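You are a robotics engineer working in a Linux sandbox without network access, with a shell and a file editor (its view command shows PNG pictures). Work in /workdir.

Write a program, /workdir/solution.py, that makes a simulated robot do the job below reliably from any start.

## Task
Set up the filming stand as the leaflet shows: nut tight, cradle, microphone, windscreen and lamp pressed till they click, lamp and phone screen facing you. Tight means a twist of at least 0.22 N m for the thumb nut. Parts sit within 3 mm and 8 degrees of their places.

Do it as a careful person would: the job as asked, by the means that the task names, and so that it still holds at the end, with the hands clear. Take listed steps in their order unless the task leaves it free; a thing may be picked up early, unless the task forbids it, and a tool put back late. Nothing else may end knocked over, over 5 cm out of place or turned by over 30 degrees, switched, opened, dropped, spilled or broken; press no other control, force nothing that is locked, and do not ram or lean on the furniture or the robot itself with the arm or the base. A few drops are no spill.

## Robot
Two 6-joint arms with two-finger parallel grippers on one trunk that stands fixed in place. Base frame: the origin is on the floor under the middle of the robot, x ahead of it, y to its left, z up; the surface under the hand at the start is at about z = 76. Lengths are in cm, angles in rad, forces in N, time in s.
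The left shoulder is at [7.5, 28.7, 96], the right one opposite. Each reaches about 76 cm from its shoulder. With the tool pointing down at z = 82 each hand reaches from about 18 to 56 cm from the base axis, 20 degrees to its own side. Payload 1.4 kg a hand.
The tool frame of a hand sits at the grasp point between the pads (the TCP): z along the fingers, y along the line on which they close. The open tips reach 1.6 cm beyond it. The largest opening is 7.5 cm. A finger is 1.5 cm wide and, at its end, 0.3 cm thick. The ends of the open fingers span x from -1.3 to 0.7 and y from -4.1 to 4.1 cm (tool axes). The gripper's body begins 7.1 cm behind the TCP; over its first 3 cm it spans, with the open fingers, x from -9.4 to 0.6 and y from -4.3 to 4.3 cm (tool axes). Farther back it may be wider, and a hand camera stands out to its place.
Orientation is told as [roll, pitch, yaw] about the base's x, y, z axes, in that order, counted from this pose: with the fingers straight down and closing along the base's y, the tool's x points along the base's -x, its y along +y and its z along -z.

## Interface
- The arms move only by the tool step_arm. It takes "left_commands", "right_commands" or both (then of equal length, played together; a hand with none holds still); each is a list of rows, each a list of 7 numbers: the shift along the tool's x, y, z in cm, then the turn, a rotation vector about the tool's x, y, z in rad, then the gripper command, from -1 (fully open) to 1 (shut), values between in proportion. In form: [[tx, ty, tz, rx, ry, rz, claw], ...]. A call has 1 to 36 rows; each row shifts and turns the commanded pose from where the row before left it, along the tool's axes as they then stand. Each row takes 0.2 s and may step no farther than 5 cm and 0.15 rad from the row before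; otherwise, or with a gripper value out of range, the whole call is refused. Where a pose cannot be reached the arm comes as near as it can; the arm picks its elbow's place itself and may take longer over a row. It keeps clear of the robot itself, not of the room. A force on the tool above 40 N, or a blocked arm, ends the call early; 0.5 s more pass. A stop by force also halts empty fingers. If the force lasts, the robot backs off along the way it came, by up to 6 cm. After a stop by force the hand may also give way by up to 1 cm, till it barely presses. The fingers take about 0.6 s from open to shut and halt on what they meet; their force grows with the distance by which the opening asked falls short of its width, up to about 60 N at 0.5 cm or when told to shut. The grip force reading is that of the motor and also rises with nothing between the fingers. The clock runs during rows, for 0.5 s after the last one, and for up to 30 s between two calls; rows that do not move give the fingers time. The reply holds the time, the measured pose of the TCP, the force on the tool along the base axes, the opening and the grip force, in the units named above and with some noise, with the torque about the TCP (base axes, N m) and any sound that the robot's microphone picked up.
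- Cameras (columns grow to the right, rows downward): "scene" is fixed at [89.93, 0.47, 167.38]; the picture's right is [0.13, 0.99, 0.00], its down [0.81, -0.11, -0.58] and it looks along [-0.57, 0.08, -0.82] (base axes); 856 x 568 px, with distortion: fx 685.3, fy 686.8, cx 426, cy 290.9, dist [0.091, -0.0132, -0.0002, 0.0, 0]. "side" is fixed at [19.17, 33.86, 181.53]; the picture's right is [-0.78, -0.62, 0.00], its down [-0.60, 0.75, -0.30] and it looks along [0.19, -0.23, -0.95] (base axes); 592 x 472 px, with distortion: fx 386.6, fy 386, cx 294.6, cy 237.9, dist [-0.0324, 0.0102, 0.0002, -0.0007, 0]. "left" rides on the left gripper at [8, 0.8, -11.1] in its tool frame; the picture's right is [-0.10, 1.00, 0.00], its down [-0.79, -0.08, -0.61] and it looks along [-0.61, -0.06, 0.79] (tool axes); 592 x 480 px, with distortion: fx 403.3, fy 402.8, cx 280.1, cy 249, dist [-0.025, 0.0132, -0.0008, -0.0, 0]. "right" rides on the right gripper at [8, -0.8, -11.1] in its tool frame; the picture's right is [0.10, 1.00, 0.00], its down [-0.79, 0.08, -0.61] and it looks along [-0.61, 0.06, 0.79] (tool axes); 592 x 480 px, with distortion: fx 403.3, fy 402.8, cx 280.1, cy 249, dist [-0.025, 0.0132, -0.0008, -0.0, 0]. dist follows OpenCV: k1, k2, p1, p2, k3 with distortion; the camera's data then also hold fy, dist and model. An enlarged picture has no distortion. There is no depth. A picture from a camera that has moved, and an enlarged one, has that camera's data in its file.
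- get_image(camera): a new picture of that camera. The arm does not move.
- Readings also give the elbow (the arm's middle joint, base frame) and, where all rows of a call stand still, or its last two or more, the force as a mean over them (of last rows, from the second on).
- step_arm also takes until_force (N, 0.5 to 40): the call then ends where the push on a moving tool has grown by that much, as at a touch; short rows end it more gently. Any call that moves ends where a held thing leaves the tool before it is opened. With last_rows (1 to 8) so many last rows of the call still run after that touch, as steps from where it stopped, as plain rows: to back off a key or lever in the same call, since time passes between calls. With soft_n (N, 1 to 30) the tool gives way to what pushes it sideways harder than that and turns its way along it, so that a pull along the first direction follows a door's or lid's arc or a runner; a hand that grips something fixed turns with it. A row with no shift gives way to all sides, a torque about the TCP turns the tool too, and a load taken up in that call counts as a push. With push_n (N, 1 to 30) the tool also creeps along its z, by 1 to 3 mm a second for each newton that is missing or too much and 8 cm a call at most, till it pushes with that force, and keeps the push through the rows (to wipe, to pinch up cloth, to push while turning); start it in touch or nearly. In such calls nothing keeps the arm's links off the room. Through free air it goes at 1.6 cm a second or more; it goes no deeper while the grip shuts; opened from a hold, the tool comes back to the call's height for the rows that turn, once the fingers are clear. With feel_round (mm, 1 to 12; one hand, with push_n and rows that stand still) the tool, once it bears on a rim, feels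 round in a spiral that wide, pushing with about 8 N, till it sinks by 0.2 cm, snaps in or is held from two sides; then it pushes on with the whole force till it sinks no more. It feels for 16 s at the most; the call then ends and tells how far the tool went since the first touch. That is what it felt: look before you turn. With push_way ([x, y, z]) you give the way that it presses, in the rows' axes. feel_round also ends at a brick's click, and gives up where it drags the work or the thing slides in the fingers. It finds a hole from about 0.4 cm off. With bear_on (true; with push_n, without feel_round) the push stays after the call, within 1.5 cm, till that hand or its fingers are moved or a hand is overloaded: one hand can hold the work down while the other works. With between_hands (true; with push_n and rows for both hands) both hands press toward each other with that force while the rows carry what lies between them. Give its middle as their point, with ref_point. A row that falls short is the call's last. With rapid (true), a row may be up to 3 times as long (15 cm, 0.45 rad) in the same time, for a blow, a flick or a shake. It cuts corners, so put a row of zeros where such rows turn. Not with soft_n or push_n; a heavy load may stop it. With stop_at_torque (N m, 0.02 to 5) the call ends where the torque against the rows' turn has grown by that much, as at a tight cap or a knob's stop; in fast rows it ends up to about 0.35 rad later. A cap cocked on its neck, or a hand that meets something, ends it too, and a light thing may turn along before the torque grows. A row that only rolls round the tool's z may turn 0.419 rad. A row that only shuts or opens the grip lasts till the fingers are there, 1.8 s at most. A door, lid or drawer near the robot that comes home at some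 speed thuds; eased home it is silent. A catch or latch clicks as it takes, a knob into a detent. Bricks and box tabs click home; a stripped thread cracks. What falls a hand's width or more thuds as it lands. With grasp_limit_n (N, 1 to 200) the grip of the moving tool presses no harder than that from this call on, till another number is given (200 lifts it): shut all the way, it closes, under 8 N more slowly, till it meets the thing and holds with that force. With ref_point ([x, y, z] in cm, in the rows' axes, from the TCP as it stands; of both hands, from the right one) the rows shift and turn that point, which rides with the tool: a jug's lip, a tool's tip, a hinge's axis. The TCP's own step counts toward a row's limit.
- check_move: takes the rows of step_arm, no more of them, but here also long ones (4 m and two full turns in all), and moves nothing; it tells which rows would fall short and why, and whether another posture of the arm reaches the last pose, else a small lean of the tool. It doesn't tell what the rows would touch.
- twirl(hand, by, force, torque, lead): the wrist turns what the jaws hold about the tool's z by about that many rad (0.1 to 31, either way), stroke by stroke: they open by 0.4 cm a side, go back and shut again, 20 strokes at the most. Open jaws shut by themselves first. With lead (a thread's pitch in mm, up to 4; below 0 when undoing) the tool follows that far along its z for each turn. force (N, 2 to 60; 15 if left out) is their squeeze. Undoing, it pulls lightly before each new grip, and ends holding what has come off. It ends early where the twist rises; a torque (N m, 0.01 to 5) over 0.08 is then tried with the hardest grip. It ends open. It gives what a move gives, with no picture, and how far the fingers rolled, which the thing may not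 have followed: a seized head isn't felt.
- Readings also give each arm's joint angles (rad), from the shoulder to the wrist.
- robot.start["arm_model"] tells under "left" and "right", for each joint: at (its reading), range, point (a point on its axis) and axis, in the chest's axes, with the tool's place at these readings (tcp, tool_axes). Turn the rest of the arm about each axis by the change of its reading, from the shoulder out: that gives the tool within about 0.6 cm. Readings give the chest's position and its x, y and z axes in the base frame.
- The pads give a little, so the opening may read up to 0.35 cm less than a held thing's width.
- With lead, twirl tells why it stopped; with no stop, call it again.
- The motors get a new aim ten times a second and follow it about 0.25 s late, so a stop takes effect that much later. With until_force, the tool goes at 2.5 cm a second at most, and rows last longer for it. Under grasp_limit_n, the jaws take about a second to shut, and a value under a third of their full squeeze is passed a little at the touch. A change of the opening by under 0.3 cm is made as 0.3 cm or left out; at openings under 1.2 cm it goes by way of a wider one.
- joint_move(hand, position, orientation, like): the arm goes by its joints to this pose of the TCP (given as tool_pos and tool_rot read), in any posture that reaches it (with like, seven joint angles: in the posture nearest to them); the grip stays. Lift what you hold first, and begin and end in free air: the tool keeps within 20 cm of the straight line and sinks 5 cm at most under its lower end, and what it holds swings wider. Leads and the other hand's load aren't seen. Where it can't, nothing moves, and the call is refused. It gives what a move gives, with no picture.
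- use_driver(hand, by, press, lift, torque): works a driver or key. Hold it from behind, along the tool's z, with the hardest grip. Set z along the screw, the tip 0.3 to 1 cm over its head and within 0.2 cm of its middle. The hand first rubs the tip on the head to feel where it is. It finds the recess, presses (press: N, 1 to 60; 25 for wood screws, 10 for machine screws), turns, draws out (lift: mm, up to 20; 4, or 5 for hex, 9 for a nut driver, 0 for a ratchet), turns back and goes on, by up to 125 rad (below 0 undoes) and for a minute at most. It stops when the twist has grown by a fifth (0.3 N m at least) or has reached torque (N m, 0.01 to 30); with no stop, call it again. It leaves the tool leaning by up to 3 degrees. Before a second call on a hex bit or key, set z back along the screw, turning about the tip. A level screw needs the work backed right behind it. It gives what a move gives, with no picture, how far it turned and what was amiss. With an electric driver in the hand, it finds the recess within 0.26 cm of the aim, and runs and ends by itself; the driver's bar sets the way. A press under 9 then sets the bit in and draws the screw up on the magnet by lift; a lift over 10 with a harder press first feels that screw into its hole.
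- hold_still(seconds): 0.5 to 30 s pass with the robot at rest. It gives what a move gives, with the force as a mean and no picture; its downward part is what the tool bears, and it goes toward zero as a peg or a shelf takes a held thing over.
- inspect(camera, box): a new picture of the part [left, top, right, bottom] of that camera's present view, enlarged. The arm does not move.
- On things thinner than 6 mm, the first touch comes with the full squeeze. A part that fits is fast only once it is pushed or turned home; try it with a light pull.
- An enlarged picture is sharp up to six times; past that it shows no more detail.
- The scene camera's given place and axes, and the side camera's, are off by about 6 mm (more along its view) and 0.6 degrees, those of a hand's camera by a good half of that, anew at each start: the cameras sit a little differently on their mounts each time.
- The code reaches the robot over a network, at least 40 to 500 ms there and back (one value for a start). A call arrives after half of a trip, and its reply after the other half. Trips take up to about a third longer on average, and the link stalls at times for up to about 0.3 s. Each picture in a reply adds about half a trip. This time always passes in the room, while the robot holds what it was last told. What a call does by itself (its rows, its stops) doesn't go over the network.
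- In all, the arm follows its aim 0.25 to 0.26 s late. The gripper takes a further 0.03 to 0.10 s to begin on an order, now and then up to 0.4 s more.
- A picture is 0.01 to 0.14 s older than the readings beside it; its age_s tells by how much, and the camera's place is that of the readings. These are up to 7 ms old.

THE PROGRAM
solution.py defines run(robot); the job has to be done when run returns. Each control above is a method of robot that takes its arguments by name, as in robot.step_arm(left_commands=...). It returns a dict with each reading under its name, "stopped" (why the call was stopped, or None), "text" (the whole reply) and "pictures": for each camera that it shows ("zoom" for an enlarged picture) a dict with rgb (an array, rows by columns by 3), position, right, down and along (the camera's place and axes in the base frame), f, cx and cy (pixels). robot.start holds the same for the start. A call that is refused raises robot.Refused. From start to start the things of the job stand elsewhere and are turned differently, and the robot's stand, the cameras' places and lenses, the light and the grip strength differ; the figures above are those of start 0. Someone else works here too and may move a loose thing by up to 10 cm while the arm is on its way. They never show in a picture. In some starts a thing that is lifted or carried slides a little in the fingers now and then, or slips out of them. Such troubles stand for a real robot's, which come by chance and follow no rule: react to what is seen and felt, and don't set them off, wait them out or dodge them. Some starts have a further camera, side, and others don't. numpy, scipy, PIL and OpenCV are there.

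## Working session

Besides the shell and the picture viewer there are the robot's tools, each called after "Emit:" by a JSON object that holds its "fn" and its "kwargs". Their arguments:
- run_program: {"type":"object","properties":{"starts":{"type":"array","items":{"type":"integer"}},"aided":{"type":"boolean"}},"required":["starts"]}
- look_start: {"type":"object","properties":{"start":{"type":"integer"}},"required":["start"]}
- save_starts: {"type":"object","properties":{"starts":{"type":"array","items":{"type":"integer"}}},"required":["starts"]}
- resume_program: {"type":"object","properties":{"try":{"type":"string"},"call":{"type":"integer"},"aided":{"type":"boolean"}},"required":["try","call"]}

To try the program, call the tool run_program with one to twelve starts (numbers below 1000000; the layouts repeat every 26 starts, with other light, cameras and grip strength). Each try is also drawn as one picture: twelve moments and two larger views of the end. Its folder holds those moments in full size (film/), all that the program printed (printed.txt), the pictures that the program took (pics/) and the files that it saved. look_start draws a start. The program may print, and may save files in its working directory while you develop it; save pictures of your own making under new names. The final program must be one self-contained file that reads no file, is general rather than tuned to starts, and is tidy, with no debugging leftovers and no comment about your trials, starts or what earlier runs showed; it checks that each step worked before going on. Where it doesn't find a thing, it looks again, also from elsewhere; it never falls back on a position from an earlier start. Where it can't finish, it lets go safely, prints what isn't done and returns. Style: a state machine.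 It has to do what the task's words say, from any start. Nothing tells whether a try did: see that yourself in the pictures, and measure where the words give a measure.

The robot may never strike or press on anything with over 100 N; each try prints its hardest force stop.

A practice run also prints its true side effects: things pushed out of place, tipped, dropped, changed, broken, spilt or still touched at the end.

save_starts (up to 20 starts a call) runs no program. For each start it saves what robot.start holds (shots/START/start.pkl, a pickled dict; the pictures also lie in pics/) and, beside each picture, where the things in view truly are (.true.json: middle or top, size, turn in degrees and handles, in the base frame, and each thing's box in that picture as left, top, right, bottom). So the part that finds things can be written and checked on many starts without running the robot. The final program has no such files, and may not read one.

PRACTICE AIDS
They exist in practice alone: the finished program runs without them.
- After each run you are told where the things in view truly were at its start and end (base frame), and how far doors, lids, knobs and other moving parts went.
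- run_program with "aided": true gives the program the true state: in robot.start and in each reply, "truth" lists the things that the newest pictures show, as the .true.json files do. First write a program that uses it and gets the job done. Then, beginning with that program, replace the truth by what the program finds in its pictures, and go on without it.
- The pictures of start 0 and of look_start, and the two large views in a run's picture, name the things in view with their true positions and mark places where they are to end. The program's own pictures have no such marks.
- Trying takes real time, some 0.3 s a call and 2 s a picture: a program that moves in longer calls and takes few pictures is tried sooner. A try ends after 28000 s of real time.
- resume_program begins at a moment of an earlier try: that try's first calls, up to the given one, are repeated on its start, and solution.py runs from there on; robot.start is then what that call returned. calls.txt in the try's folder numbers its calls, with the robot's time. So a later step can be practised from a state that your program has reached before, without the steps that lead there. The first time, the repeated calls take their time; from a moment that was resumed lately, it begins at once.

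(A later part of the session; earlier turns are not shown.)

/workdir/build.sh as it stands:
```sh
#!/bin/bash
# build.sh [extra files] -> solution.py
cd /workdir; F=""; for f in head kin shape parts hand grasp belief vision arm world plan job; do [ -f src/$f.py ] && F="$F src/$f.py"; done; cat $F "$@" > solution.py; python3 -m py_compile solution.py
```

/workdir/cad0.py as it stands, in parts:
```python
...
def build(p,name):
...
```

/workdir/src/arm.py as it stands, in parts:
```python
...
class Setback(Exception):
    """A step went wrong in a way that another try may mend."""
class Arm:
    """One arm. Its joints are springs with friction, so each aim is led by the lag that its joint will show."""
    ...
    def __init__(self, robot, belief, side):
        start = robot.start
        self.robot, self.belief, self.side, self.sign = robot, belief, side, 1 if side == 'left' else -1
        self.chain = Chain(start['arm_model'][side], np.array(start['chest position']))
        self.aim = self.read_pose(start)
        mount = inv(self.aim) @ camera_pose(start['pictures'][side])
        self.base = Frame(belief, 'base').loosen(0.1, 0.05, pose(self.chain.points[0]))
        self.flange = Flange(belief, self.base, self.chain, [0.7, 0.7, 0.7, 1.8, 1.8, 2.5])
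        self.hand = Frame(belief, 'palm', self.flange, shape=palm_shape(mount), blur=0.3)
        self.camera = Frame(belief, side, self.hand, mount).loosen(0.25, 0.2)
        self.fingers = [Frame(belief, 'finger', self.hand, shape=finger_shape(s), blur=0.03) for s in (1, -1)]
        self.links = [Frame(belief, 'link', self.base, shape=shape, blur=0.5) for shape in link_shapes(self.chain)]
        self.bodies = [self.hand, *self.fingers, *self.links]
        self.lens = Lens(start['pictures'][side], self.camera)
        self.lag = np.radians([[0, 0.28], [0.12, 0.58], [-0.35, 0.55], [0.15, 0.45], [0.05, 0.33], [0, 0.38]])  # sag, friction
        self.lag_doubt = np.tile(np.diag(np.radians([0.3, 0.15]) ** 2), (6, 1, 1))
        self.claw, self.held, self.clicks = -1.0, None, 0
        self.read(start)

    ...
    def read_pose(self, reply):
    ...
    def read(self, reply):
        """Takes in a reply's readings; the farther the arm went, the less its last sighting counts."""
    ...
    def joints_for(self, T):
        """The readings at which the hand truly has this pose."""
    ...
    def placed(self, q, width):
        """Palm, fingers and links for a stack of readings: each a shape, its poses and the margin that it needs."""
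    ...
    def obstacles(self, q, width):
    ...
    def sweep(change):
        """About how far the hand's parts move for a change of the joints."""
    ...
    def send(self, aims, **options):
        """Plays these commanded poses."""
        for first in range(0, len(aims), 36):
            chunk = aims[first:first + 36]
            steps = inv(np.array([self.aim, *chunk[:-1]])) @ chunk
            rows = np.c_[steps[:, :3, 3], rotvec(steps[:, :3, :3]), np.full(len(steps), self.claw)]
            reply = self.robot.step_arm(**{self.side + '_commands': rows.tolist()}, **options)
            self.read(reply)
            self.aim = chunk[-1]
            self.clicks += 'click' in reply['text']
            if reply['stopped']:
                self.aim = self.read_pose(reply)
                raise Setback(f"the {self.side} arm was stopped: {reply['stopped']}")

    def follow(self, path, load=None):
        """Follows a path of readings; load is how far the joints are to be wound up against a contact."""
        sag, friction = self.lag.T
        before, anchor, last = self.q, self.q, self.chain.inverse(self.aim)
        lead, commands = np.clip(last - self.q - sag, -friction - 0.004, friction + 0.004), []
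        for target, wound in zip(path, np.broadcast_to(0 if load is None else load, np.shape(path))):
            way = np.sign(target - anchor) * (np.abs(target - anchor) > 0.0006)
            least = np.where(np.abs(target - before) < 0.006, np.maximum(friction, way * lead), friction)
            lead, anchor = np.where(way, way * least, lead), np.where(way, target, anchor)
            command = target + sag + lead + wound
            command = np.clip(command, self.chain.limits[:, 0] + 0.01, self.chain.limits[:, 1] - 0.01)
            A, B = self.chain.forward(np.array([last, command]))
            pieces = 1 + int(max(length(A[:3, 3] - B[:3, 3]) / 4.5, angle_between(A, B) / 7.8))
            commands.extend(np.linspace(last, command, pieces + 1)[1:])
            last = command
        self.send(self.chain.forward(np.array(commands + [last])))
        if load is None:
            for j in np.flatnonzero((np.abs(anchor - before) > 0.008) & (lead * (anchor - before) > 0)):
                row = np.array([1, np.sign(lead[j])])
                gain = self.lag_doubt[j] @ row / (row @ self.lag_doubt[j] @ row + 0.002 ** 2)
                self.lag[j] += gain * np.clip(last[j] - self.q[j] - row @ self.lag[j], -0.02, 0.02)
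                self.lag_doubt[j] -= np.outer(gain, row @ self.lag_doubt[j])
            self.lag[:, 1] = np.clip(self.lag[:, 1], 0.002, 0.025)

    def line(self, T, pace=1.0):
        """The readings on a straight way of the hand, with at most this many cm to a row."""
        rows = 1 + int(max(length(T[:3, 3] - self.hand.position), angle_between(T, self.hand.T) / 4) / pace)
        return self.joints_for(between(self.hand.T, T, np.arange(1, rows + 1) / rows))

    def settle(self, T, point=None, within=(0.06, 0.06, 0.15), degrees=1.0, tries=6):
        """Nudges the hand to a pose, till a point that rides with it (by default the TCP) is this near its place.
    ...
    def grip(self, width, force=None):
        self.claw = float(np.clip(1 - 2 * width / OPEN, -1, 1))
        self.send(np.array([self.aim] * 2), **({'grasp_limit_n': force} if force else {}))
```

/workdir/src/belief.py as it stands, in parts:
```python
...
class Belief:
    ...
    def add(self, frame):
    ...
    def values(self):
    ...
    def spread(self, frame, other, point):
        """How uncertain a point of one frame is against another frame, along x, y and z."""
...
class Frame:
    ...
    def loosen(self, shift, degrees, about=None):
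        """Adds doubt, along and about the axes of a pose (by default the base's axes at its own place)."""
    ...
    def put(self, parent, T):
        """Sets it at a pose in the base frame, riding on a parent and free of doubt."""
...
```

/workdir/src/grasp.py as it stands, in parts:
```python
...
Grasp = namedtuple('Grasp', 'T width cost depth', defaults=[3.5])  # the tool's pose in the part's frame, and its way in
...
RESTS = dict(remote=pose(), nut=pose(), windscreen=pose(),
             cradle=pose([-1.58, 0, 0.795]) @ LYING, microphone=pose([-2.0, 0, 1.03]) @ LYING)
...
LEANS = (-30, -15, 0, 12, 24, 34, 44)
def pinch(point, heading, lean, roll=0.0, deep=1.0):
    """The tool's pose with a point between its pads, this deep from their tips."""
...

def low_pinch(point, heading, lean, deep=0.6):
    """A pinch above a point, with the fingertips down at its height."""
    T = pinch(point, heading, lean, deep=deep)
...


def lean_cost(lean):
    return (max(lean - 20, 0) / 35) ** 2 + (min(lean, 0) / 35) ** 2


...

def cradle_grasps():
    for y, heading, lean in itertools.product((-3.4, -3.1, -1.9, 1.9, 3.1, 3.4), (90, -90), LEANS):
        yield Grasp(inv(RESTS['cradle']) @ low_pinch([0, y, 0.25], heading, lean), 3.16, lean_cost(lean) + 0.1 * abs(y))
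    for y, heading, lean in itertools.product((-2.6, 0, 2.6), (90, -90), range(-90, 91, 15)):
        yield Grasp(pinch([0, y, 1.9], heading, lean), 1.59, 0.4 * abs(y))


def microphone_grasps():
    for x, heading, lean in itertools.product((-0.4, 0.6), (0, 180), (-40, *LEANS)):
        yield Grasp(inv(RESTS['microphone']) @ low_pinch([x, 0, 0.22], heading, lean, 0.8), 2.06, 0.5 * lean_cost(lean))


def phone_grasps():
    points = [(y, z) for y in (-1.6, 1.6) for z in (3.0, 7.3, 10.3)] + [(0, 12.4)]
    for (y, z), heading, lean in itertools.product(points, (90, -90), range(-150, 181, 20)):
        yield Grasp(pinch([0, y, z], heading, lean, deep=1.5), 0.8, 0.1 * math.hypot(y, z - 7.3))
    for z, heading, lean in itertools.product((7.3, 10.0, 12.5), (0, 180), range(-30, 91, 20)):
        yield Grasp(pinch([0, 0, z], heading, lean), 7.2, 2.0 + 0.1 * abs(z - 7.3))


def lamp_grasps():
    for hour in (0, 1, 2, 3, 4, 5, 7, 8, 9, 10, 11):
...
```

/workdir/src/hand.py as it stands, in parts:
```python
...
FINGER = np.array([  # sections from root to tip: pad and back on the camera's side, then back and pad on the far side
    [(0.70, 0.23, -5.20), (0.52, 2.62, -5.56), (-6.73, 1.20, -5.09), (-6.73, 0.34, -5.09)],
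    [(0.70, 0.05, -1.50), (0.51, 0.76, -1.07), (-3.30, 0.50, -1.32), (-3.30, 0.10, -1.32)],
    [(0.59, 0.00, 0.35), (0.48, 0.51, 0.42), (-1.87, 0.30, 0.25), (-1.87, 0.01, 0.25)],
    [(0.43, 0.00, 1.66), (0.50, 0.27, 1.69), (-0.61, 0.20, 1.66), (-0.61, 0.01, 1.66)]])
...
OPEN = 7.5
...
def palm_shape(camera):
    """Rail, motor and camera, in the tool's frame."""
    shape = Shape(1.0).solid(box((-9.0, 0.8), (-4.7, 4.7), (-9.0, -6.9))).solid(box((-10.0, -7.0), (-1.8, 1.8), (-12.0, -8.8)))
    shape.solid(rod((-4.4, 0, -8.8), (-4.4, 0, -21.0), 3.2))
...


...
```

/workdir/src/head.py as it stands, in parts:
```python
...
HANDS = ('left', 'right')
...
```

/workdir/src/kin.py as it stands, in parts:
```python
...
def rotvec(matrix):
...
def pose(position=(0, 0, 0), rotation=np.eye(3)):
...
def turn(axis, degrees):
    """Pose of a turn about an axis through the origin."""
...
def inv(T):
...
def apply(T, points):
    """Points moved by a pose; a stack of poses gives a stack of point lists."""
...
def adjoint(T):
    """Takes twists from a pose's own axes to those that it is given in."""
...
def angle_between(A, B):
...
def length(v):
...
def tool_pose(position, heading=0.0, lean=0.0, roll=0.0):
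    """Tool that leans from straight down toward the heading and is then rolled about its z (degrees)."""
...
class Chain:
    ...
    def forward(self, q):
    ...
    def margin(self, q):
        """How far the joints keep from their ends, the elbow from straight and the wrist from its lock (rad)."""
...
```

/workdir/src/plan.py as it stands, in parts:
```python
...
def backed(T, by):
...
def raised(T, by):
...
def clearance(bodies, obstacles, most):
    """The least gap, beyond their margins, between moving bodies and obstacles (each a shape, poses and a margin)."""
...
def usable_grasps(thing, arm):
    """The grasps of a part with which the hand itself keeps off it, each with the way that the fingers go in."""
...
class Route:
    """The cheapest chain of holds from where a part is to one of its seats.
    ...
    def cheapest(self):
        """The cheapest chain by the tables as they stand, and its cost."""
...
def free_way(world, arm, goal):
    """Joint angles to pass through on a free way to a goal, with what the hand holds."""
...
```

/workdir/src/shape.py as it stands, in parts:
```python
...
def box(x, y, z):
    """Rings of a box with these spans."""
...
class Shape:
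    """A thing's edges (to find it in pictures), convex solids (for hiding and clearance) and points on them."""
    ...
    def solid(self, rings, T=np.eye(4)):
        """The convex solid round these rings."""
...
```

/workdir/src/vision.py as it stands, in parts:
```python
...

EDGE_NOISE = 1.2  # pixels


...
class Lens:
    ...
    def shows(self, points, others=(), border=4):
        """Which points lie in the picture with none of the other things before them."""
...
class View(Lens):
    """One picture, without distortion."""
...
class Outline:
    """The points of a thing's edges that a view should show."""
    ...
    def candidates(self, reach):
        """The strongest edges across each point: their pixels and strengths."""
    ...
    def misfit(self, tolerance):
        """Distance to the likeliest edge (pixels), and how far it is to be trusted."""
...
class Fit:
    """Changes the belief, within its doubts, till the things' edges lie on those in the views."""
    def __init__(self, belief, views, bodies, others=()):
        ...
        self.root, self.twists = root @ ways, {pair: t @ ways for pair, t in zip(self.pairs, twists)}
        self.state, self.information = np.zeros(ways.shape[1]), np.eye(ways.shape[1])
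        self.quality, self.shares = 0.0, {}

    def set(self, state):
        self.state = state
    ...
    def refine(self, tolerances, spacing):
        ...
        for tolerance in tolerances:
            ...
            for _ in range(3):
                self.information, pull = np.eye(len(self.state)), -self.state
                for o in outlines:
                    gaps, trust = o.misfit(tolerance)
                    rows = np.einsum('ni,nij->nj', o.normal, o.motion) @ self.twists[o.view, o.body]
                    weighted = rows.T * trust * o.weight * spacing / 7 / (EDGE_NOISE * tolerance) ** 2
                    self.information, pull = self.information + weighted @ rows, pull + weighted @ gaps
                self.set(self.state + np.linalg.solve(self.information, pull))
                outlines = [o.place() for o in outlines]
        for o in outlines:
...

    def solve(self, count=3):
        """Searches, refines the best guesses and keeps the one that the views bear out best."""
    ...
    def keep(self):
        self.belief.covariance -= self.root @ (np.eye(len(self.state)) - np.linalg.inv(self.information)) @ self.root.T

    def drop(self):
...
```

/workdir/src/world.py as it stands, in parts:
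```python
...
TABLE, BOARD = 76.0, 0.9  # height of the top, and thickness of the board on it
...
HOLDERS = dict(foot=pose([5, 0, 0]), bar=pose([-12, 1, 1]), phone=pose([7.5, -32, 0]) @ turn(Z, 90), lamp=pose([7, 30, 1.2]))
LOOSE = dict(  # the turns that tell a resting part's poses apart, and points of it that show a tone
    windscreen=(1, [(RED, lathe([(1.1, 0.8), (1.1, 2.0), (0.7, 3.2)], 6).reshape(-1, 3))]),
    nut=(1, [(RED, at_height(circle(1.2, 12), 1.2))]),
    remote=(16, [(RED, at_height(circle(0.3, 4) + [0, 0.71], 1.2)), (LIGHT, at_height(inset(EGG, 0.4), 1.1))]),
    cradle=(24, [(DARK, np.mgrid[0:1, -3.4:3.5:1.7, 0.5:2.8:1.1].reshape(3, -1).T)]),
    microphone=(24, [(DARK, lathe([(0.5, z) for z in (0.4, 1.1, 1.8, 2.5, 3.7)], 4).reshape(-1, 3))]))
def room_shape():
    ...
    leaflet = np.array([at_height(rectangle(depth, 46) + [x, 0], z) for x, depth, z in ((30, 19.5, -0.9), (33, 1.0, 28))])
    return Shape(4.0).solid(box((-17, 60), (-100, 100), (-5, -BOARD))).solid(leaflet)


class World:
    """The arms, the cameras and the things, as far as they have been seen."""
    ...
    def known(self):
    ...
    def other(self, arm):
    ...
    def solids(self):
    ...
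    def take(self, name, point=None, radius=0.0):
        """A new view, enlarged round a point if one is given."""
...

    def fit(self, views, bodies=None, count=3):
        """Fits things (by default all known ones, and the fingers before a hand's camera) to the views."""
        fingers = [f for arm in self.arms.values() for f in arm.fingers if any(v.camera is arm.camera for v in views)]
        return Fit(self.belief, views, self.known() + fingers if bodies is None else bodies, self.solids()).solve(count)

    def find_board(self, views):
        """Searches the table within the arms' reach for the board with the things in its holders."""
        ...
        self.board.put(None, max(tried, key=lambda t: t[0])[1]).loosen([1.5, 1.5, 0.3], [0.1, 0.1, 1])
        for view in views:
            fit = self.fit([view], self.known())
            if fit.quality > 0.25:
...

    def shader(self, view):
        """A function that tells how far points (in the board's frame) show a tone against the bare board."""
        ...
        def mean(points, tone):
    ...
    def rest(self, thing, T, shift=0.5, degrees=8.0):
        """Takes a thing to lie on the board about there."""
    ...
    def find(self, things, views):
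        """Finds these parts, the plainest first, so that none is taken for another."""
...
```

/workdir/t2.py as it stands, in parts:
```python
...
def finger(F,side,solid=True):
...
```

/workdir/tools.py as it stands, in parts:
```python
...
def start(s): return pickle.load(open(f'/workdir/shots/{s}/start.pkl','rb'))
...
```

```bash
cd /workdir; python3 - <<'E'
s=open('src/hand.py').read()
s=s.replace("box((-9.0, 0.8), (-4.7, 4.7), (-9.0, -6.9))","box((-9.2, 0.6), (-4.3, 4.3), (-9.0, -7.1))")
open('src/hand.py','w').write(s)
s=open('src/grasp.py').read()
a=s.index("def low_pinch"); b=s.index("def lean_cost")
s=s[:a]+'''def low_pinch(point, heading, lean, deep=0.6, tilt=0.0, width=0.0):
    """A pinch above a point, with the lower fingertip down at its height; tilt leans the hand toward one finger."""
    T = pose(point) @ turn(Z, heading) @ turn(X, tilt) @ pinch((0, 0, 0), 0, lean, deep=deep)
    tips = np.vstack([(FINGER.reshape(-1, 3) + Y * (width / 2 + 0.6)) * [1, side, 1] for side in (1, -1)])
    rise = point[2] - apply(T, tips)[:, 2].min()
    return pose(-rise * T[:3, 2] / -T[2, 2] if tilt else rise * Z) @ T


'''+s[b:]
a=s.index("def cradle_grasps"); b=s.index("def phone_grasps")
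s=s[:a]+'''def cradle_grasps():
    lying = inv(RESTS['cradle'])
    for y, heading, lean in itertools.product((-3.7, -3.35, -1.9, 1.9, 3.35, 3.7), (90, -90), LEANS):
        yield Grasp(lying @ low_pinch([0, y, 0.25], heading, lean), 3.16, lean_cost(lean) + 0.03 * y * y + 2 * (abs(y) > 3.5))
    for y, heading, lean, tilt in itertools.product((-2.2, 2.2), (90, -90), (0, 24), (-16, 16)):
        yield Grasp(lying @ low_pinch([0, y, 0.2], heading, lean, tilt=tilt, width=3.5), 3.5, 6.0)
    for y, heading, lean in itertools.product((-2.6, 0, 2.6), (90, -90), range(-90, 91, 15)):
        yield Grasp(pinch([0, y, 1.9], heading, lean), 1.59, 0.4 * abs(y))


def microphone_grasps():
    lying = inv(RESTS['microphone'])
    for x, heading, lean in itertools.product((-0.6, 0.6, 1.4), (0, 180), (-40, *LEANS)):
        yield Grasp(lying @ low_pinch([x, 0, 0.22], heading, lean, 0.8), 2.06, 0.5 * lean_cost(lean) + 0.3 * abs(x))
    for x, heading, lean, tilt in itertools.product((-0.6, 1.0), (0, 180), (-20, 0, 24), (-18, 18)):
        yield Grasp(lying @ pose(1.03 * Z) @ turn(X, tilt) @ pose(-1.03 * Z) @ low_pinch([x, 0, 0.66], heading, lean, 0.5), 2.06, 3.0)
    for heading, lean in itertools.product((-25, 25, 155, 205), (-20, 0, 24, 40)):
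        yield Grasp(lying @ low_pinch([0.3, 0, 0.22], heading, lean, 0.8), 2.9, 6.0)


'''+s[b:]
open('src/grasp.py','w').write(s)
E
export OMP_NUM_THREADS=1 OPENBLAS_NUM_THREADS=1; python3 t6.py microphone 3 18 22 24 > v/o1.txt & python3 t6.py bar,cradle 4 10 14 0 6 ; wait; cat v/o1.txt
```

```text
4 [47. 10.] |bar 2 L3.0[0, 1, 1](h-90 l44>h-90 l44) |cra 17 R3.5[-2, 1, 1](h30 l29>h28 l29)_L3.2[-1, -3, 2](h0 l0>h0 l90)
10 [52.  0.] |bar 11 R3.0[0, 0, 1](h90 l12>h89 l47)^L1.0[0, -6, 0](h-32 l62>h0 l90) |cra 13 R3.2[-1, 2, 2](h-77 l24>h30 l24)_L3.2[-1, -3, 2](h30 l12>h-12 l90)
14 [52.  0.] |bar 11 R3.0[0, 0, 1](h90 l12>h89 l47)^L1.0[0, -6, 0](h-32 l62>h0 l90) |cra 13 R3.2[-1, -2, 2](h24 l12>h60 l12)_L3.2[-1, -3, 2](h-120 l12>h-12 l90)
0 [42. 10.] |bar 1 L3.0[0, 0, 1](h-90 l24>h-90 l24) |cra 10 R3.2[-1, 3, 2](h-10 l34>h30 l34)_L3.2[-1, -3, 2](h0 l0>h0 l90)
6 [42. -5.] |bar 1 R3.0[0, 0, 1](h90 l24>h90 l24) |cra 13 R3.2[-1, -2, 2](h-96 l12>h0 l12)_L3.2[-1, -3, 2](h0 l12>h-12 l90) 4s
3 [42.  0.] |mic 10 L2.1[-1, 0, 3](h0 l0>h0 l0)_L2.1[-1, 0, 3](h30 l40>h-45 l50)
18 [37.  0.] |mic 8 L2.1[-1, 0, 2](h67 l27>h3 l70)
22 [42. -5.] |mic 11 L2.9[-1, 0, 3](h-28 l40>h25 l54)
24 [37.  0.] |mic FAIL
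```

```bash
cd /workdir; ls runs runs/012* runs/011* | head -40; python3 - <<'E'
import pickle,glob,re,collections
c=collections.Counter()
for f in glob.glob('runs/*/log.pkl'):
    try: L=pickle.load(open(f,'rb'))
    except Exception as e: print(f,e); continue
    for e in L:
        r=e.get('read') if isinstance(e,dict) else None
        if r and 'text' in r:
            for l in r['text'].split('\n'): c[re.sub(r'-?\d+\.?\d*','#',l)[:260]]+=1
for k,v in c.most_common(60): print(v,k)
E
grep -rhi "short\|clear of" runs/*/printed.txt runs/*/log.txt runs/*/calls.txt 2>/dev/null | cut -c1-330 | sed 's/[0-9.-]\+/#/g' | sort | uniq -c | sort -rn | head
```

```text
runs:
002_start1
004_start1
005_start1
006_start1
007_start1
008_start1
009_start1
010_start1
010_start12
010_start13
011_start12
012_start1

runs/011_start12:
00_w7.5.png
01_w7.5z.png
02_w5.png
03_w5z.png
04_w3.png
05_w3z.png
06_w1.2.png
07_w1.2z.png
08_w0.png
09_w0z.png
10_downs.png
11_downt.png
12_downl.png
13_down0s.png
14_down0t.png
15_down0l.png
16_flats.png
17_flatt.png
18_flatl.png
calls.txt
film
film.png
hist.pkl
log.pkl
log.txt
322 clock: #
322 left_tool_pos: [#, #, #]
322 left_tool_rot: [#, #, #]
322 left_wrist_force: [#, #, #]
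322 left_mean force: [#, #, #]
322 left_ft_torque: [#, #, #]
322 left_grip_width: #
322 left_grasp_force: #
322 left_joint angles: [#, #, #, #, #, #, #]
322 left_elbow: [#, #, #]
322 right_tool_pos: [#, #, #]
322 right_tool_rot: [#, #, #]
322 right_wrist_force: [#, #, #]
322 right_mean force: [#, #, #]
322 right_ft_torque: [#, #, #]
322 right_grip_width: #
322 right_grasp_force: #
322 right_joint angles: [#, #, #, #, #, #, #]
322 right_elbow: [#, #, #]
322 chest position: [#, #, #]
322 chest axes: [[#, #, #], [#, #, #], [#, #, #]]
194 right joints allow a turn about the tool's z of: [#, #]
128 left joints allow a turn about the tool's z of: [#, #]
      1 left hand out of reach, approached as far as the arm can: row # (row #: joint # at its end (# is at the shoulder); short by # cm and # rad)
```

```bash
cd /workdir; head -c 600 runs/012_start1/calls.txt; echo; grep -rh "out of reach" runs/*/*.txt | head -3 | cut -c1-400; python3 - <<'E'
import pickle
L=pickle.load(open('runs/011_start12/log.pkl','rb'))
print([k for k in L[0]['read']])
E
cat old/src/dev.py | head -60; grep -rhi "stopp\|sound\|heard" runs/*/*.txt | sed 's/[0-9.-]\+/#/g' | cut -c1-200| sort | uniq -c | sort -rn | head
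```

```text
1 6.2 s step_arm
2 10.0 s step_arm
3 15.1 s step_arm
4 16.1 s step_arm
5 17.1 s step_arm
6 18.0 s step_arm
7 19.0 s step_arm
8 19.9 s step_arm
9 20.9 s step_arm
10 21.9 s step_arm
11 22.8 s step_arm
12 23.8 s step_arm
13 24.7 s step_arm
14 25.7 s step_arm
15 26.7 s step_arm
16 27.6 s step_arm
17 28.6 s step_arm
18 30.0 s step_arm
19 30.9 s step_arm
20 31.9 s step_arm
21 32.9 s step_arm
22 34.0 s step_arm
23 35.0 s step_arm
24 36.4 s step_arm
25 37.3 s step_arm
26 38.3 s step_arm
27 39.2 s step_arm
28 40.4 s step_arm
29 41.4 s step_arm
30 42.3 s step_arm
31 43.3 s step_arm
32 46.6 s step_arm
33
left hand out of reach, approached as far as the arm can: row 4 (row 4: joint 4 at its end (1 is at the shoulder); short by 1.2 cm and 0.0 rad)
['stopped', 'text', 'clock', 'left_tool_pos', 'left_tool_rot', 'left_wrist_force', 'left_mean force', 'left_ft_torque', 'left_grip_width', 'left_grasp_force', 'left_joint angles', 'left_elbow', 'right_tool_pos', 'right_tool_rot', 'right_wrist_force', 'right_mean force', 'right_ft_torque', 'right_grip_width', 'right_grasp_force', 'right_joint angles', 'right_elbow', "right joints allow a turn about the tool's z of", 'chest position', 'chest axes']
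import pickle, os
class Dev:
    """Minimal harness for exploration."""
    def __init__(s, robot):
        s.robot=robot; s.r=robot.start; s.log=[]; s.hist=[]
        m=robot.start.get('arm_model') or pickle.load(open('/workdir/shots/1/start.pkl','rb'))['arm_model']
        s.chain={h:Chain(m[h],np.array(robot.start['chest position'])) for h in ('left','right')}
        s.cmd={h:s.T(h) for h in s.chain}; s.claw={h:-1 for h in s.chain}
        s.cam={'left':np.array([8,.8,-11.1]),'right':np.array([8,-.8,-11.1])}
    def T(s,h):
        return pose(s.r[h+'_tool_pos'],Rotation.from_euler('xyz',s.r[h+'_tool_rot']).as_matrix()@TOOL_DOWN)
    def q(s,h): return np.array(s.r[h+'_joint angles'])[Chain.USED]
    def play(s,h,poses,**kw):
        for i in range(0,len(poses),36):
            rows=[]
            for T in poses[i:i+36]:
                d=inv(s.cmd[h])@T; rows.append([*map(float,d[:3,3]),*map(float,rotvec(d[:3,:3])),s.claw[h]]); s.cmd[h]=T
            s.r=s.robot.step_arm(**{h+'_commands':rows},**kw)
            for l in s.r['text'].split('\n'):
                if l.split(':')[0] not in s.r or l.startswith('stopped') or 'sound' in l:
                    if 'joints allow' not in l: print('   >>',l)
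            if s.r['stopped']:
                print('STOP',s.r['stopped']); s.cmd[h]=s.T(h); break
        return s.r
    def line(s,h,T,step=2.0,hold=0,**kw):
        A=s.cmd[h]; w=rotvec(T[:3,:3]@A[:3,:3].T); d=T[:3,3]-A[:3,3]
        n=max(1,int(np.ceil(max(np.linalg.norm(d)/step,np.linalg.norm(w)/0.12))))
        return s.play(h,[pose(A[:3,3]+d*k/n,rot(w*k/n)@A[:3,:3]) for k in range(1,n+1)]+[T]*hold,**kw)
    def jmove(s,h,T,hold=2,**kw):
        c=s.chain[h]; a=c.inverse(s.cmd[h]); b=c.inverse(T)
        n=max(2,int(np.ceil(max(np.abs(a-b).max()/0.07,np.linalg.norm(T[:3,3]-s.cmd[h][:3,3])/2.5,np.linalg.norm(rotvec(T[:3,:3]@s.cmd[h][:3,:3].T))/0.09))))
        return s.play(h,[c.forward(a+(b-a)*k/n) for k in range(1,n)]+[T]*(1+hold),**kw)
    def grip(s,h,width,n=1,**kw):
        s.claw[h]=float(np.clip(1-2*width/7.5,-1,1)); return s.play(h,[s.cmd[h]]*n,**kw)
    def lookpose(s,h,P,heading,lean,dist,roll=0,off=18.6):
        R=tool_axes(heading,lean,roll); a=np.radians(off)
        ray=np.array([-np.sin(a),0,np.cos(a)])
        return pose(np.array(P)-R@(s.cam[h]+dist*ray),R)
    def snap(s,cam,tag,box=None):
        r=s.robot.inspect(camera=cam,box=[int(b) for b in box]) if box is not None else s.robot.get_image(camera=cam)
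        p=r['pictures']['zoom' if box is not None else cam]
        s.log.append(dict(tag=tag,cam=cam,box=box,pic=p,read={k:v for k,v in s.r.items() if k not in('pictures','truth','arm_model')},truth=r.get('truth'),cmd=dict(s.cmd)))
        cv2.imwrite(f'{len(s.log)-1:02d}_{tag}.png',p['rgb'][:,:,::-1])
        return r
    def pix(s,p,P):
        d=np.array(P)-p['position']; z=d@p['along']
        return np.array([p['cx']+p['f']*(d@p['right'])/z,p['cy']+p['f']*(d@p['down'])/z]),z
    def zoom(s,cam,p,P,radius,tag):
        (u,v),z=s.pix(p,P); H,W=p['rgb'].shape[:2]; hh=max(H/12,radius*p['f']/z); hw=hh*W/H
        u=np.clip(u,hw,W-hw); v=np.clip(v,hh,H-hh)
        return s.snap(cam,tag,[u-hw,v-hh,u+hw,v+hh])
    def save(s): pickle.dump(s.log,open('log.pkl','wb')); pickle.dump(s.hist,open('hist.pkl','wb'))
    def out(s,*a): print(*a,file=open('log.txt','a'))
    def say(s,h,tag=''):
        d=s.T(h)[:3,3]-s.cmd[h][:3,3]; w=np.degrees(rotvec(s.T(h)[:3,:3]@s.cmd[h][:3,:3].T))
        s.hist.append(dict(tag=tag,h=h,cmd=s.cmd[h].copy(),read={k:v for k,v in s.r.items() if k not in('pictures','truth','arm_model')})); s.out(tag,'t',s.r['clock'],'pos',s.r[h+'_tool_pos'],'off',d.round(2),w.round(1),'F',s.r[h+'_wrist_force'],'M',s.r[h+'_ft_torque'],'w',s.r[h+'_grip_width'],s.r['stopped'] or '')
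      1 dict_keys(['stopped', 'text', 'taken', 'truth', 'pictures'])
```

```bash
cd /workdir; python3 - <<'E'
s=open('src/arm.py').read()
s=s.replace("self.claw, self.held, self.clicks = -1.0, None, 0","self.claw, self.load, self.clicks = -1.0, np.zeros(6), 0")
s=s.replace("lead, commands = np.clip(last - self.q - sag, -friction","lead, commands = np.clip(last - self.q - sag - self.load, -friction")
s=s.replace("""        self.send(self.chain.forward(np.array(commands + [last])))
        if load is None:""","""        unloaded, self.load = load is None and not self.load.any(), wound
        self.send(self.chain.forward(np.array(commands + [last])))
        if unloaded:""")
s=s.replace("""            if reply['stopped']:
                self.aim = self.read_pose(reply)
                raise Setback(f"the {self.side} arm was stopped: {reply['stopped']}")
""","""            if reply['stopped'] or 'out of reach' in reply['text']:
                self.anchor(reply)
                raise Setback(f"the {self.side} arm was stopped: {reply['stopped'] or 'out of reach'}")

    def anchor(self, reply):
        \"\"\"After a call that was cut short, makes the place where the arm stands its commanded pose.\"\"\"
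        self.aim, self.load = self.read_pose(reply), np.zeros(6)
        try:
            self.read(self.robot.joint_move(hand=self.side, position=reply[self.side + '_tool_pos'],
                                            orientation=reply[self.side + '_tool_rot'], like=reply[self.side + '_joint angles']))
        except self.robot.Refused:
            pass
""")
s=s.replace('''    def line(self, T''','''    def travel(self, vias):
        """Goes through these joint angles, easing in and out at each."""
        path = [self.q]
        for via in vias:
            rows = 3 + int(max(self.sweep(via - path[-1]) / 2.6, np.abs(via - path[-1]).max() / 0.07))
            path.extend(path[-1] + np.outer(1 - np.cos(np.linspace(0, math.pi, rows + 1)[1:]), via - path[-1]) / 2)
        self.follow(np.array(path[1:]))

    def winding(self, force, point, torque=(0, 0, 0)):
        """How far the joints have to be wound up to put this force on a point, and this torque (N cm)."""
        return self.flange.twists().T @ np.r_[force, np.cross(point, force) + torque] / self.STIFFNESS

    def line(self, T''')
s=s.replace("""        self.claw = float(np.clip(1 - 2 * width / OPEN, -1, 1))
        self.send(np.array([self.aim] * 2), **({'grasp_limit_n': force} if force else {}))""","""        self.claw = float(np.clip(1 - 2 * width / OPEN, -1, 1))
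        self.send(np.array([self.aim] * (5 if force else 2)), **({'grasp_limit_n': force} if force else {}))""")
open('src/arm.py','w').write(s)

s=open('src/vision.py').read()
s=s.replace("""        self.quality, self.shares = 0.0, {}

    def set""","""        self.quality, self.shares, self.evidence = 0.0, {}, {}

    def set""")
s=s.replace("self.state, self.information = np.zeros(ways.shape[1]), np.eye(ways.shape[1])","self.state = np.zeros(ways.shape[1])")
s=s.replace("""                self.information, pull = np.eye(len(self.state)), -self.state
                for o in outlines:
                    gaps, trust = o.misfit(tolerance)
                    rows = np.einsum('ni,nij->nj', o.normal, o.motion) @ self.twists[o.view, o.body]
                    weighted = rows.T * trust * o.weight * spacing / 7 / (EDGE_NOISE * tolerance) ** 2
                    self.information, pull = self.information + weighted @ rows, pull + weighted @ gaps
                self.set(self.state + np.linalg.solve(self.information, pull))
""","""                information, pull, self.evidence = np.eye(len(self.state)), -self.state, {}
                for o in outlines:
                    (gaps, trust), twists = o.misfit(tolerance), self.twists[o.view, o.body]
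                    rows = np.einsum('ni,nij->nj', o.normal, o.motion)
                    weighted = rows.T * trust * o.weight * spacing / 7 / (EDGE_NOISE * tolerance) ** 2
                    self.evidence[o] = weighted @ rows
                    information, pull = information + twists.T @ self.evidence[o] @ twists, pull + twists.T @ weighted @ gaps
                self.set(self.state + np.linalg.solve(information, pull))
""")
s=s.replace("""        self.belief.covariance -= self.root @ (np.eye(len(self.state)) - np.linalg.inv(self.information)) @ self.root.T
""","""        \"\"\"Lessens the belief's doubts by what the views told; no view of a thing is trusted beyond its model.\"\"\"
        information = np.eye(len(self.state))
        for o, evidence in self.evidence.items():
            flaws, twists = adjoint(pose(apply(o.body.T, o.points.mean(0)))) * MODEL_FLAWS, self.twists[o.view, o.body]
            information += twists.T @ np.linalg.solve(np.eye(6) + evidence @ flaws @ flaws.T, evidence) @ twists
        self.belief.covariance -= self.root @ (np.eye(len(self.state)) - np.linalg.inv(information)) @ self.root.T
""")
s=s.replace("EDGE_NOISE = 1.2  # pixels","EDGE_NOISE = 1.2  # pixels\nMODEL_FLAWS = np.array([0.025] * 3 + [0.004] * 3)  # cm and rad")
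open('src/vision.py','w').write(s)

s=open('src/world.py').read()
s=s.replace('''    def find_board(self''','''    def learn(self, views, bodies, least=0.3):
        """Fits things to the views, and keeps the result if the views bear it out."""
        fit = self.fit(views, bodies)
        fit.keep() if fit.quality > least else fit.drop()
        return fit

    def look(self, cameras, point=None, radius=0.0, without=None):
        """New views, each tied to the things that it shows, but for one that may have moved."""
        views = []
        for name in cameras:
            own = name in self.arms and point is not None and length(self.arms[name].hand.position - point) < 18
            views.append(self.take(name, None if own else point, radius))
            fingers = self.arms[name].fingers if own else []
            self.learn(views[-1:], [thing for thing in self.known() if without not in thing.line()] + fingers)
        return views

    def watchers(self, thing, point, radius):
        """The cameras that see a fair part of a thing round a point."""
        cloud = apply(thing.T, thing.shape.cloud)
        cloud = cloud[np.argsort(length(cloud - point))[:max(20, (length(cloud - point) < radius).sum())]]
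        others = [body for body in self.solids() if body is not thing]
        return [name for name, lens in self.lenses.items() if lens.shows(cloud, others).mean() > 0.25]

    def measure(self, thing, views, doubts, about=None):
        """Fits a thing anew, with ever wider doubts (cm, degrees) till the views bear it out; gives how well they do."""
        covariance, tried = self.belief.covariance.copy(), []
        about = pose(apply(thing.T, thing.shape.middle)) if about is None else about
        for shift, degrees in doubts:
            self.belief.covariance = covariance.copy()
            fit = self.fit(views, [thing.loosen(shift, degrees, about)])
            tried.append((fit.quality - 0.04 * len(tried), fit, self.belief.values(), self.belief.covariance))
            fit.drop()
            if fit.quality > 0.62:
                break
        _, fit, values, self.belief.covariance = max(tried, key=lambda result: result[0])
        if fit.quality > 0.3:
            self.belief.set(values)
            fit.keep()
        else:
            self.belief.covariance = covariance
        return fit.quality

    def find_board(self''')
s=s.replace('''    def fit(self, views, bodies=None, count=3):
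        """Fits things (by default all known ones, and the fingers before a hand's camera) to the views."""
        fingers = [f for arm in self.arms.values() for f in arm.fingers if any(v.camera is arm.camera for v in views)]
        return Fit(self.belief, views, self.known() + fingers if bodies is None else bodies, self.solids()).solve(count)
''','''    def fit(self, views, bodies, count=3):
        return Fit(self.belief, views, bodies, self.solids()).solve(count)
''')
a=s.index("        for view in views:\n            fit = self.fit([view], self.known())"); b=s.index("    def shader")
s=s[:a]+'''        if self.learn(views[:1], self.known()).quality < 0.3:
            return False
        for view in views[1:]:
            self.learn([view], self.known())
        for name in HOLDERS:
            self.things[name].loosen([0.06, 0.06, 0.02], [0.3, 0.3, 0.4])
        return True

'''+s[b:]
s=s.replace("""    return Shape(4.0).solid(box((-17, 60), (-100, 100), (-5, -BOARD))).solid(leaflet)""","""    return Shape(4.0).solid(box((-17, 60), (-100, 100), (-5, -BOARD))).solid(leaflet)""")
open('src/world.py','w').write(s)
E
cat > src/job.py <<'E'


# ---------------------------------------------------------------- the job

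NUDGED, KNOCKED = ([0.25, 0.25, 0.04], [1, 1, 4]), ([0.9, 0.9, 0.2], [6, 6, 14])  # doubts of a resting part (cm, degrees)
GRIPPED, SLIPPED = (0.12, 2.5), (0.45, 10)  # doubts of a held one


class Job:
    """The state machine: each state does its work, checks it and returns the next state."""

    def __init__(self, robot):
        self.world = World(robot)
        self.todo, self.done = list(STEPS), []
        self.move, self.grasps, self.shunned, self.setbacks = None, {}, [], 0

    def run(self, state):
        while state:
            try:
                state = state()
            except Setback as trouble:
                print(f'{self.step.part}: {trouble}')
                state = self.recover

    @property
    def step(self):
        return self.todo[0]

    @property
    def thing(self):
        return self.world.things[self.step.part]

    def seats(self):
        step = self.step
        return self.world.things[step.on].T @ step.seat @ turn(Z, np.arange(step.turns) * 360 / step.turns)

    # -------- moves that several states share

    def go(self, arm, T):
        goal = arm.joints_for(T)
        if arm.sweep(goal - arm.q) > 0.5:
            arm.travel(free_way(self.world, arm, goal))

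    def park(self, arm):
        T = tool_pose([20, 36 * arm.sign, 101], -12 * arm.sign, 15)
        if length(arm.hand.position - T[:3, 3]) > 4:
            self.go(arm, T)

    def vantage(self, arm, T, width, load=None):
        """The pose near a given one from which the hand has the most room to come or go."""
        poses = np.array([raised(backed(T, 0 if load else back), up) for back, up in ((2, 2), (0, 3), (3, 0), (1, 1), (0, 1.5), (0, 0))])
        q = arm.joints_for(poses)
        room = clearance(arm.placed(q, width), self.world.obstacles([load]), 2.0)
        return poses[np.argmax(room - np.arange(len(poses)) * 0.15 - 20 * np.maximum(0.06 - arm.chain.margin(q), 0))]

    def sight(self, arm, doubts, wide=False, point=None):
        """Looks at the part with this hand's camera, and with the others too if asked; gives how well it shows."""
        world, thing = self.world, self.thing
        point = apply(thing.T, thing.shape.middle) if point is None else point
        cameras = [arm.side] + [name for name in world.watchers(thing, point, 4.0) if wide and name != arm.side]
        self.views = world.look(cameras, point, 5.5, thing)
        holder = world.holder(thing)
        return world.measure(thing, self.views, doubts, holder.hand.T if holder else None)

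    def hold(self, arm, grasp):
        """Shuts the fingers on the part and checks that they have it."""
        arm.grip(0, self.step.squeeze)
        if not grasp.width - 1.1 < arm.width < grasp.width + 0.35 or arm.width < 0.3:
            arm.grip(grasp.width + PLAY)
            raise Setback('the fingers missed it')
        self.thing.put(arm.hand, self.thing.T).loosen(*GRIPPED, arm.hand.T)

    def let_go(self, arm, grasp, parent, play=PLAY):
        """Opens the fingers and backs away."""
        self.thing.put(parent, self.thing.T)
        arm.grip(grasp.width + play)
        self.back_off(arm, grasp)

    def back_off(self, arm, grasp):
        out = backed(arm.hand.T, grasp.depth)
        arm.follow(np.vstack([arm.line(out, 0.8), arm.joints_for(self.vantage(arm, out, arm.width))]))

    # -------- states

    def survey(self):
        world = self.world
        pictures = world.robot.start['pictures']
        views = [View(pictures[name], world.lenses[name].camera) for name in world.fixed + list(HANDS)]
        if not world.find_board(views):
            raise Setback('the board is not in sight')
        for arm, view in zip(world.arms.values(), views[-2:]):
            world.learn([view], arm.fingers)
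        for arm in world.arms.values():
            self.park(arm)
        world.find([world.things[name] for name in LOOSE], world.look(world.lenses))
        return self.plan

    def plan(self):
        world, thing = self.world, self.thing
        if thing in world.missing:
            return self.search
        if thing.name not in self.grasps:
            self.grasps[thing.name] = usable_grasps(thing, world.arms['left'])
        self.move = Route(world, self.step, self.grasps[thing.name], self.seats(), self.shunned).solve()
        if not world.holder(thing):
            return self.pick
        return self.seat if not self.move.onward else self.hand_over if self.move.aloft else self.set_down

    def search(self):
        world = self.world
        for arm in world.arms.values():
            self.park(arm)
        world.find([self.thing], world.look(world.lenses, without=self.thing))
        if self.thing in world.missing:
            raise Setback('it is not in sight')
        return self.plan

    def pick(self):
        world, thing, (arm, grasp) = self.world, self.thing, self.move.hold
        planned = thing.T @ grasp.T
        self.park(world.other(arm))
        arm.grip(grasp.width + PLAY)
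        self.go(arm, self.vantage(arm, backed(planned, grasp.depth), arm.width))
        if self.sight(arm, [NUDGED, KNOCKED], wide=True) < 0.4:
            world.missing.add(thing)
            raise Setback('it is not where it was')
        target = thing.T @ grasp.T
        if length(target[:3, 3] - planned[:3, 3]) > 0.8 or angle_between(target, planned) > 6:
            return self.plan
        for back in (grasp.depth - 0.7, 0):
            arm.settle(backed(thing.T @ grasp.T, back), within=0.15, degrees=2, tries=3)
            self.sight(arm, [(0.02, 0.3), NUDGED])
        arm.settle(thing.T @ grasp.T, within=0.13, degrees=2, tries=3)
        self.hold(arm, grasp)
        arm.follow(arm.line(raised(arm.hand.T, LIFT), 0.6))
        if self.sight(arm, [GRIPPED, SLIPPED], wide=True) < 0.35:
            raise Setback('it does not show in the fingers')
        return self.plan

    def carry(self, arm, T):
        """Takes the held part to a pose, or to somewhat above it."""
        self.park(self.world.other(arm))
        self.go(arm, self.vantage(arm, T @ inv(self.thing.value), arm.width, self.thing))

    def steer(self, arm, T, **limits):
        """Brings the held part to a pose."""
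        return arm.settle(T @ inv(self.thing.value), self.thing.position, **limits)

    def set_down(self):
        (arm, grasp), goal = self.move.hold, self.move.goal
        self.carry(arm, raised(goal, 1.5))
        self.sight(arm, [GRIPPED, SLIPPED])
        self.steer(arm, raised(goal, 0.6), within=0.2, tries=2)
        arm.follow(arm.line(raised(goal, -0.1) @ inv(self.thing.value), 0.25))
        self.let_go(arm, grasp, self.world.board)
        self.world.rest(self.thing, goal)
        self.sight(arm, [NUDGED, KNOCKED])
        return self.plan

    def seat(self):
        world, step, thing, (arm, grasp) = self.world, self.step, self.thing, self.move.hold
        base = world.things[step.on]
        place = inv(base.T) @ self.move.goal
        above = lambda height: base.T @ place @ pose(height * Z)
        self.carry(arm, above(step.entry + 1.0))
        self.sight(arm, [GRIPPED, SLIPPED], wide=True, point=thing.position)
        for attempt in range(4):
            self.steer(arm, above(step.entry + 0.3))
            self.sight(arm, [(0.02, 0.4), GRIPPED], wide=attempt == 0, point=thing.position)
            if length((inv(above(0)) @ thing.T)[:2, 3]) < 0.06:
                break
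        arm.follow(arm.line(above(-0.1) @ inv(thing.value), 0.25))
        self.sight(arm, [(0.05, 1.0), SLIPPED], wide=True, point=thing.position)
        return getattr(self, step.fasten or 'release')

    def release(self):
        arm, grasp = self.move.hold
        self.let_go(arm, grasp, self.world.things[self.step.on], 0.8)
        self.thing.loosen(0.1, 2)
        self.sight(arm, [(0.05, 1.0), SLIPPED], wide=True, point=self.thing.position)
        self.done.append(self.todo.pop(0))
        return self.plan if self.todo else None

    def recover(self):
        return None


def run(robot):
    job = Job(robot)
    job.run(job.survey)
E
cat > dev.py <<'E'


# ================================================================ development only
import os, pickle, time, traceback, sys, glob
np.set_printoptions(precision=2, suppress=True, linewidth=200)
CFG = dict(stop_at=None, resume=None, state=None, overlays=True)
_t0 = time.time(); _log = None
def out(*a):
    global _log
    if _log is None: _log = open('log.txt', 'w')
    print(*a, file=_log, flush=True)
class Spy:
    def __init__(s, robot): s.r = robot; s.start = robot.start; s.Refused = robot.Refused; s.n = 0; s.last = robot.start; s.hist = []
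    def __getattr__(s, k):
        f = getattr(s.r, k)
        def call(**kw):
            r = f(**kw); s.n += 1
            if 'clock' in r: s.last = r
            for l in r['text'].split('\n') if k not in ('inspect', 'get_image') else ():
                if l.split(':')[0] not in r and l.strip() or l.startswith('stopped') or 'sound' in l: out('   >>', s.n, l[:300])
            return r
        return call
def overlay(view, bodies, others, flip):
    im = (255 * (np.clip(view.rgb, 0, 255) / 255) ** 0.7).astype(np.uint8)[:, :, ::-1].copy()
    for b in bodies:
        o = Outline(view, b, others, 5.0)
        if len(o) < 2: continue
        o.place().candidates(4); g, t = o.misfit(1.8)
        for p, tt in zip(o.uv, t):
            u, v = np.round(p).astype(int); im[v:v + 2, u:u + 2] = (0, 255, 0) if tt > .35 else (255, 0, 255)
    return cv2.rotate(im, cv2.ROTATE_180) if flip else im
def rel(A, B):
    E = inv(A) @ B; return f"{(E[:3,3]*10).round(1)}mm {np.degrees(rotvec(E[:3,:3])).round(1)}"
def hl(T):
    z = T[:3, 2]; return f"{T[:3,3].round(1)} h{np.degrees(np.arctan2(z[1],z[0])):.0f} l{np.degrees(np.arccos(np.clip(-z[2],-1,1))):.0f}"
def snapshot(job):
    W = job.world; F = W.belief.frames
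    return dict(values=W.belief.values(), parents=[F.index(f.parent) if f.parent else None for f in F], cov=W.belief.covariance,
                missing=[t.name for t in W.missing], todo=[s.part for s in job.todo], done=[s.part for s in job.done],
                arms={h: {k: v for k, v in vars(a).items() if isinstance(v, (np.ndarray, float, int))} | dict(q=a.q) for h, a in W.arms.items()},
                extra={k: v for k, v in vars(job).items() if isinstance(v, (np.ndarray, float, int, bool, str))})
def restore(job, S):
    W = job.world; F = W.belief.frames
    for f, p in zip(F, S['parents']): f.parent = None if p is None else F[p]
    for h, a in W.arms.items():
        d = dict(S['arms'][h]); a.flange.reading = d.pop('q'); vars(a).update(d)
    W.belief.set(S['values']); W.belief.covariance = S['cov']; W.missing = {W.things[n] for n in S['missing']}
    by = {s.part: s for s in STEPS}; job.todo = [by[n] for n in S['todo']]; job.done = [by[n] for n in S['done']]; vars(job).update(S['extra'])
def patch(cls, name, after):
    f = getattr(cls, name)
    def g(self, *a, **k):
        r = f(self, *a, **k); after(self, r, *a, **k); return r
    setattr(cls, name, g)
def _learn(W, fit, views, bodies, *a, **k):
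    views[0].q = fit.quality
def _measure(W, q, thing, views, *a, **k):
    n = W.robot.n; J = W.job
    s = f"  {n} see {thing.name} {q:.2f} [" + ' '.join(f"{v.camera.name}:{getattr(v,'q',0):.2f}" for v in views) + ']'
    h = W.holder(thing)
    if h: s += f" inhand {rel(J.last_held,thing.value) if getattr(J,'last_held',None) is not None else ''}"; J.last_held = thing.value
    else: J.last_held = None
    if J.move and J.todo:
        base = W.things[J.step.on]; S = J.seats(); S = S[np.argmin(angle_between(S, thing.T))]
        if length(thing.position - S[:3, 3]) < 9 and (h or thing.parent is not W.board):
            s += f" toseat {rel(S,thing.T)} sd {(W.belief.spread(thing,base,thing.position)*10).round(2)}"
        elif not h: s += f" togrip {rel(thing.T@J.move.hold.grasp.T,J.move.hold.arm.hand.T)}"
    out(s)
    if CFG['overlays']: dump(W, views, n)
def dump(W, views, n):
    os.makedirs('ov', exist_ok=True)
    for v in views:
        fingers = W.arms[v.camera.name].fingers if v.camera.name in HANDS else []
        cv2.imwrite(f'ov/{n:04d}_{v.camera.name}.jpg', overlay(v, W.known() + fingers, W.solids(), v.camera.name in HANDS), [1, 88])
def _settle(arm, ok, T, point=None, **k):
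    local = np.zeros(3) if point is None else apply(inv(arm._from), point)
    out(f"  {arm.robot.n} settle {bool(ok)} in {arm.robot.n-arm._n0} err {((apply(arm.hand.T,local)-apply(T,local))*10).round(1)} {angle_between(T,arm.hand.T):.1f}deg margin {arm.chain.margin(arm.q):.2f}")
_s = Arm.settle
def _settle0(arm, *a, **k):
    arm._n0, arm._from = arm.robot.n, arm.hand.T; return _s(arm, *a, **k)
Arm.settle = _settle0
patch(World, 'learn', _learn); patch(World, 'measure', _measure); patch(Arm, 'settle', _settle)
patch(Arm, 'grip', lambda a, r, w, f=None: out(f"  {a.robot.n} grip {a.side} {w:.1f} {f} -> {a.width} {a.robot.last[a.side+'_grasp_force']}") if f else None)
def _found(W, found, things, views):
    out('  find', [getattr(v, 'q', 0).__round__(2) for v in views], *[f"{t.name[:3]} {s:.2f} {T[:2,3].round(1)}" for t, (s, T) in found.items()]); dump(W, views, W.robot.n)
patch(World, 'find', _found)
def _route(R, m):
    s, T = '  route', R.thing.T
    while m:
        s += f" {m.hold.arm.side[0].upper()}{m.hold.grasp.width:.1f}{m.hold.grasp.T[:3,3].round(1)} {hl(T@m.hold.grasp.T)} > {hl(m.goal@m.hold.grasp.T)}{' ^' if m.aloft else ' _' if m.onward else ''}"; T = m.goal; m = m.onward
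    out(s, f'cost {R.cheapest()[1]:.1f}')
patch(Route, 'solve', _route)
class Halt(BaseException): pass
def traced(name):
    f = getattr(Job, name)
    def g(job):
        spy = job.world.robot; part = job.todo[0].part if job.todo else '-'
        out(f"== {spy.n} {part} {name} clock {spy.last['clock']:.0f} real {time.time()-_t0:.0f} cpu {time.process_time():.0f}")
        os.makedirs('ck', exist_ok=True); pickle.dump(snapshot(job), open(f'ck/{spy.n}.pkl', 'wb'))
        if CFG['stop_at'] == (part, name): raise Halt
        try: return f(job)
        except Setback as e: out('  !! SETBACK', e); raise
    setattr(Job, name, g)
def run(robot):
    for name in 'survey plan search pick set_down hand_over seat press tighten release check recover finish give_up clear_way mend'.split():
        if hasattr(Job, name): traced(name)
    spy = Spy(robot)
    try:
        if CFG['resume']:
            folder, n = CFG['resume']; spy.start = pickle.load(open(f'{folder}/start.pkl', 'rb')); spy.n = n
        pickle.dump(spy.start, open('start.pkl', 'wb'))
        job = Job(spy); job.world.job = job
        if CFG['resume']:
            restore(job, pickle.load(open(f'{folder}/ck/{n}.pkl', 'rb')))
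            if 'clock' not in spy.last: spy.last = dict(clock=0)
            if CFG['state'] not in (None, 'plan') and CFG.get('replan', True): job.plan()
        if 'experiment' in globals(): experiment(job, spy)
        else: job.run(getattr(job, CFG['state'] or ('plan' if CFG['resume'] else 'survey')))
    except Halt: out('halted')
    except Exception: out(traceback.format_exc())
    out(f"== {spy.n} end clock {spy.last['clock']:.0f} real {time.time()-_t0:.0f} cpu {time.process_time():.0f}")
E
cat > mk.sh <<'E'
#!/bin/bash
# mk.sh "python cfg statements" [extra files]
cd /workdir; echo "$1" > v/cfg.py; shift; ./build.sh dev.py v/cfg.py "$@"
E
chmod +x mk.sh; ./mk.sh "CFG.update(stop_at=('nut','tighten'))
Job.tighten=lambda s:None"
```

```text
(no output)
```

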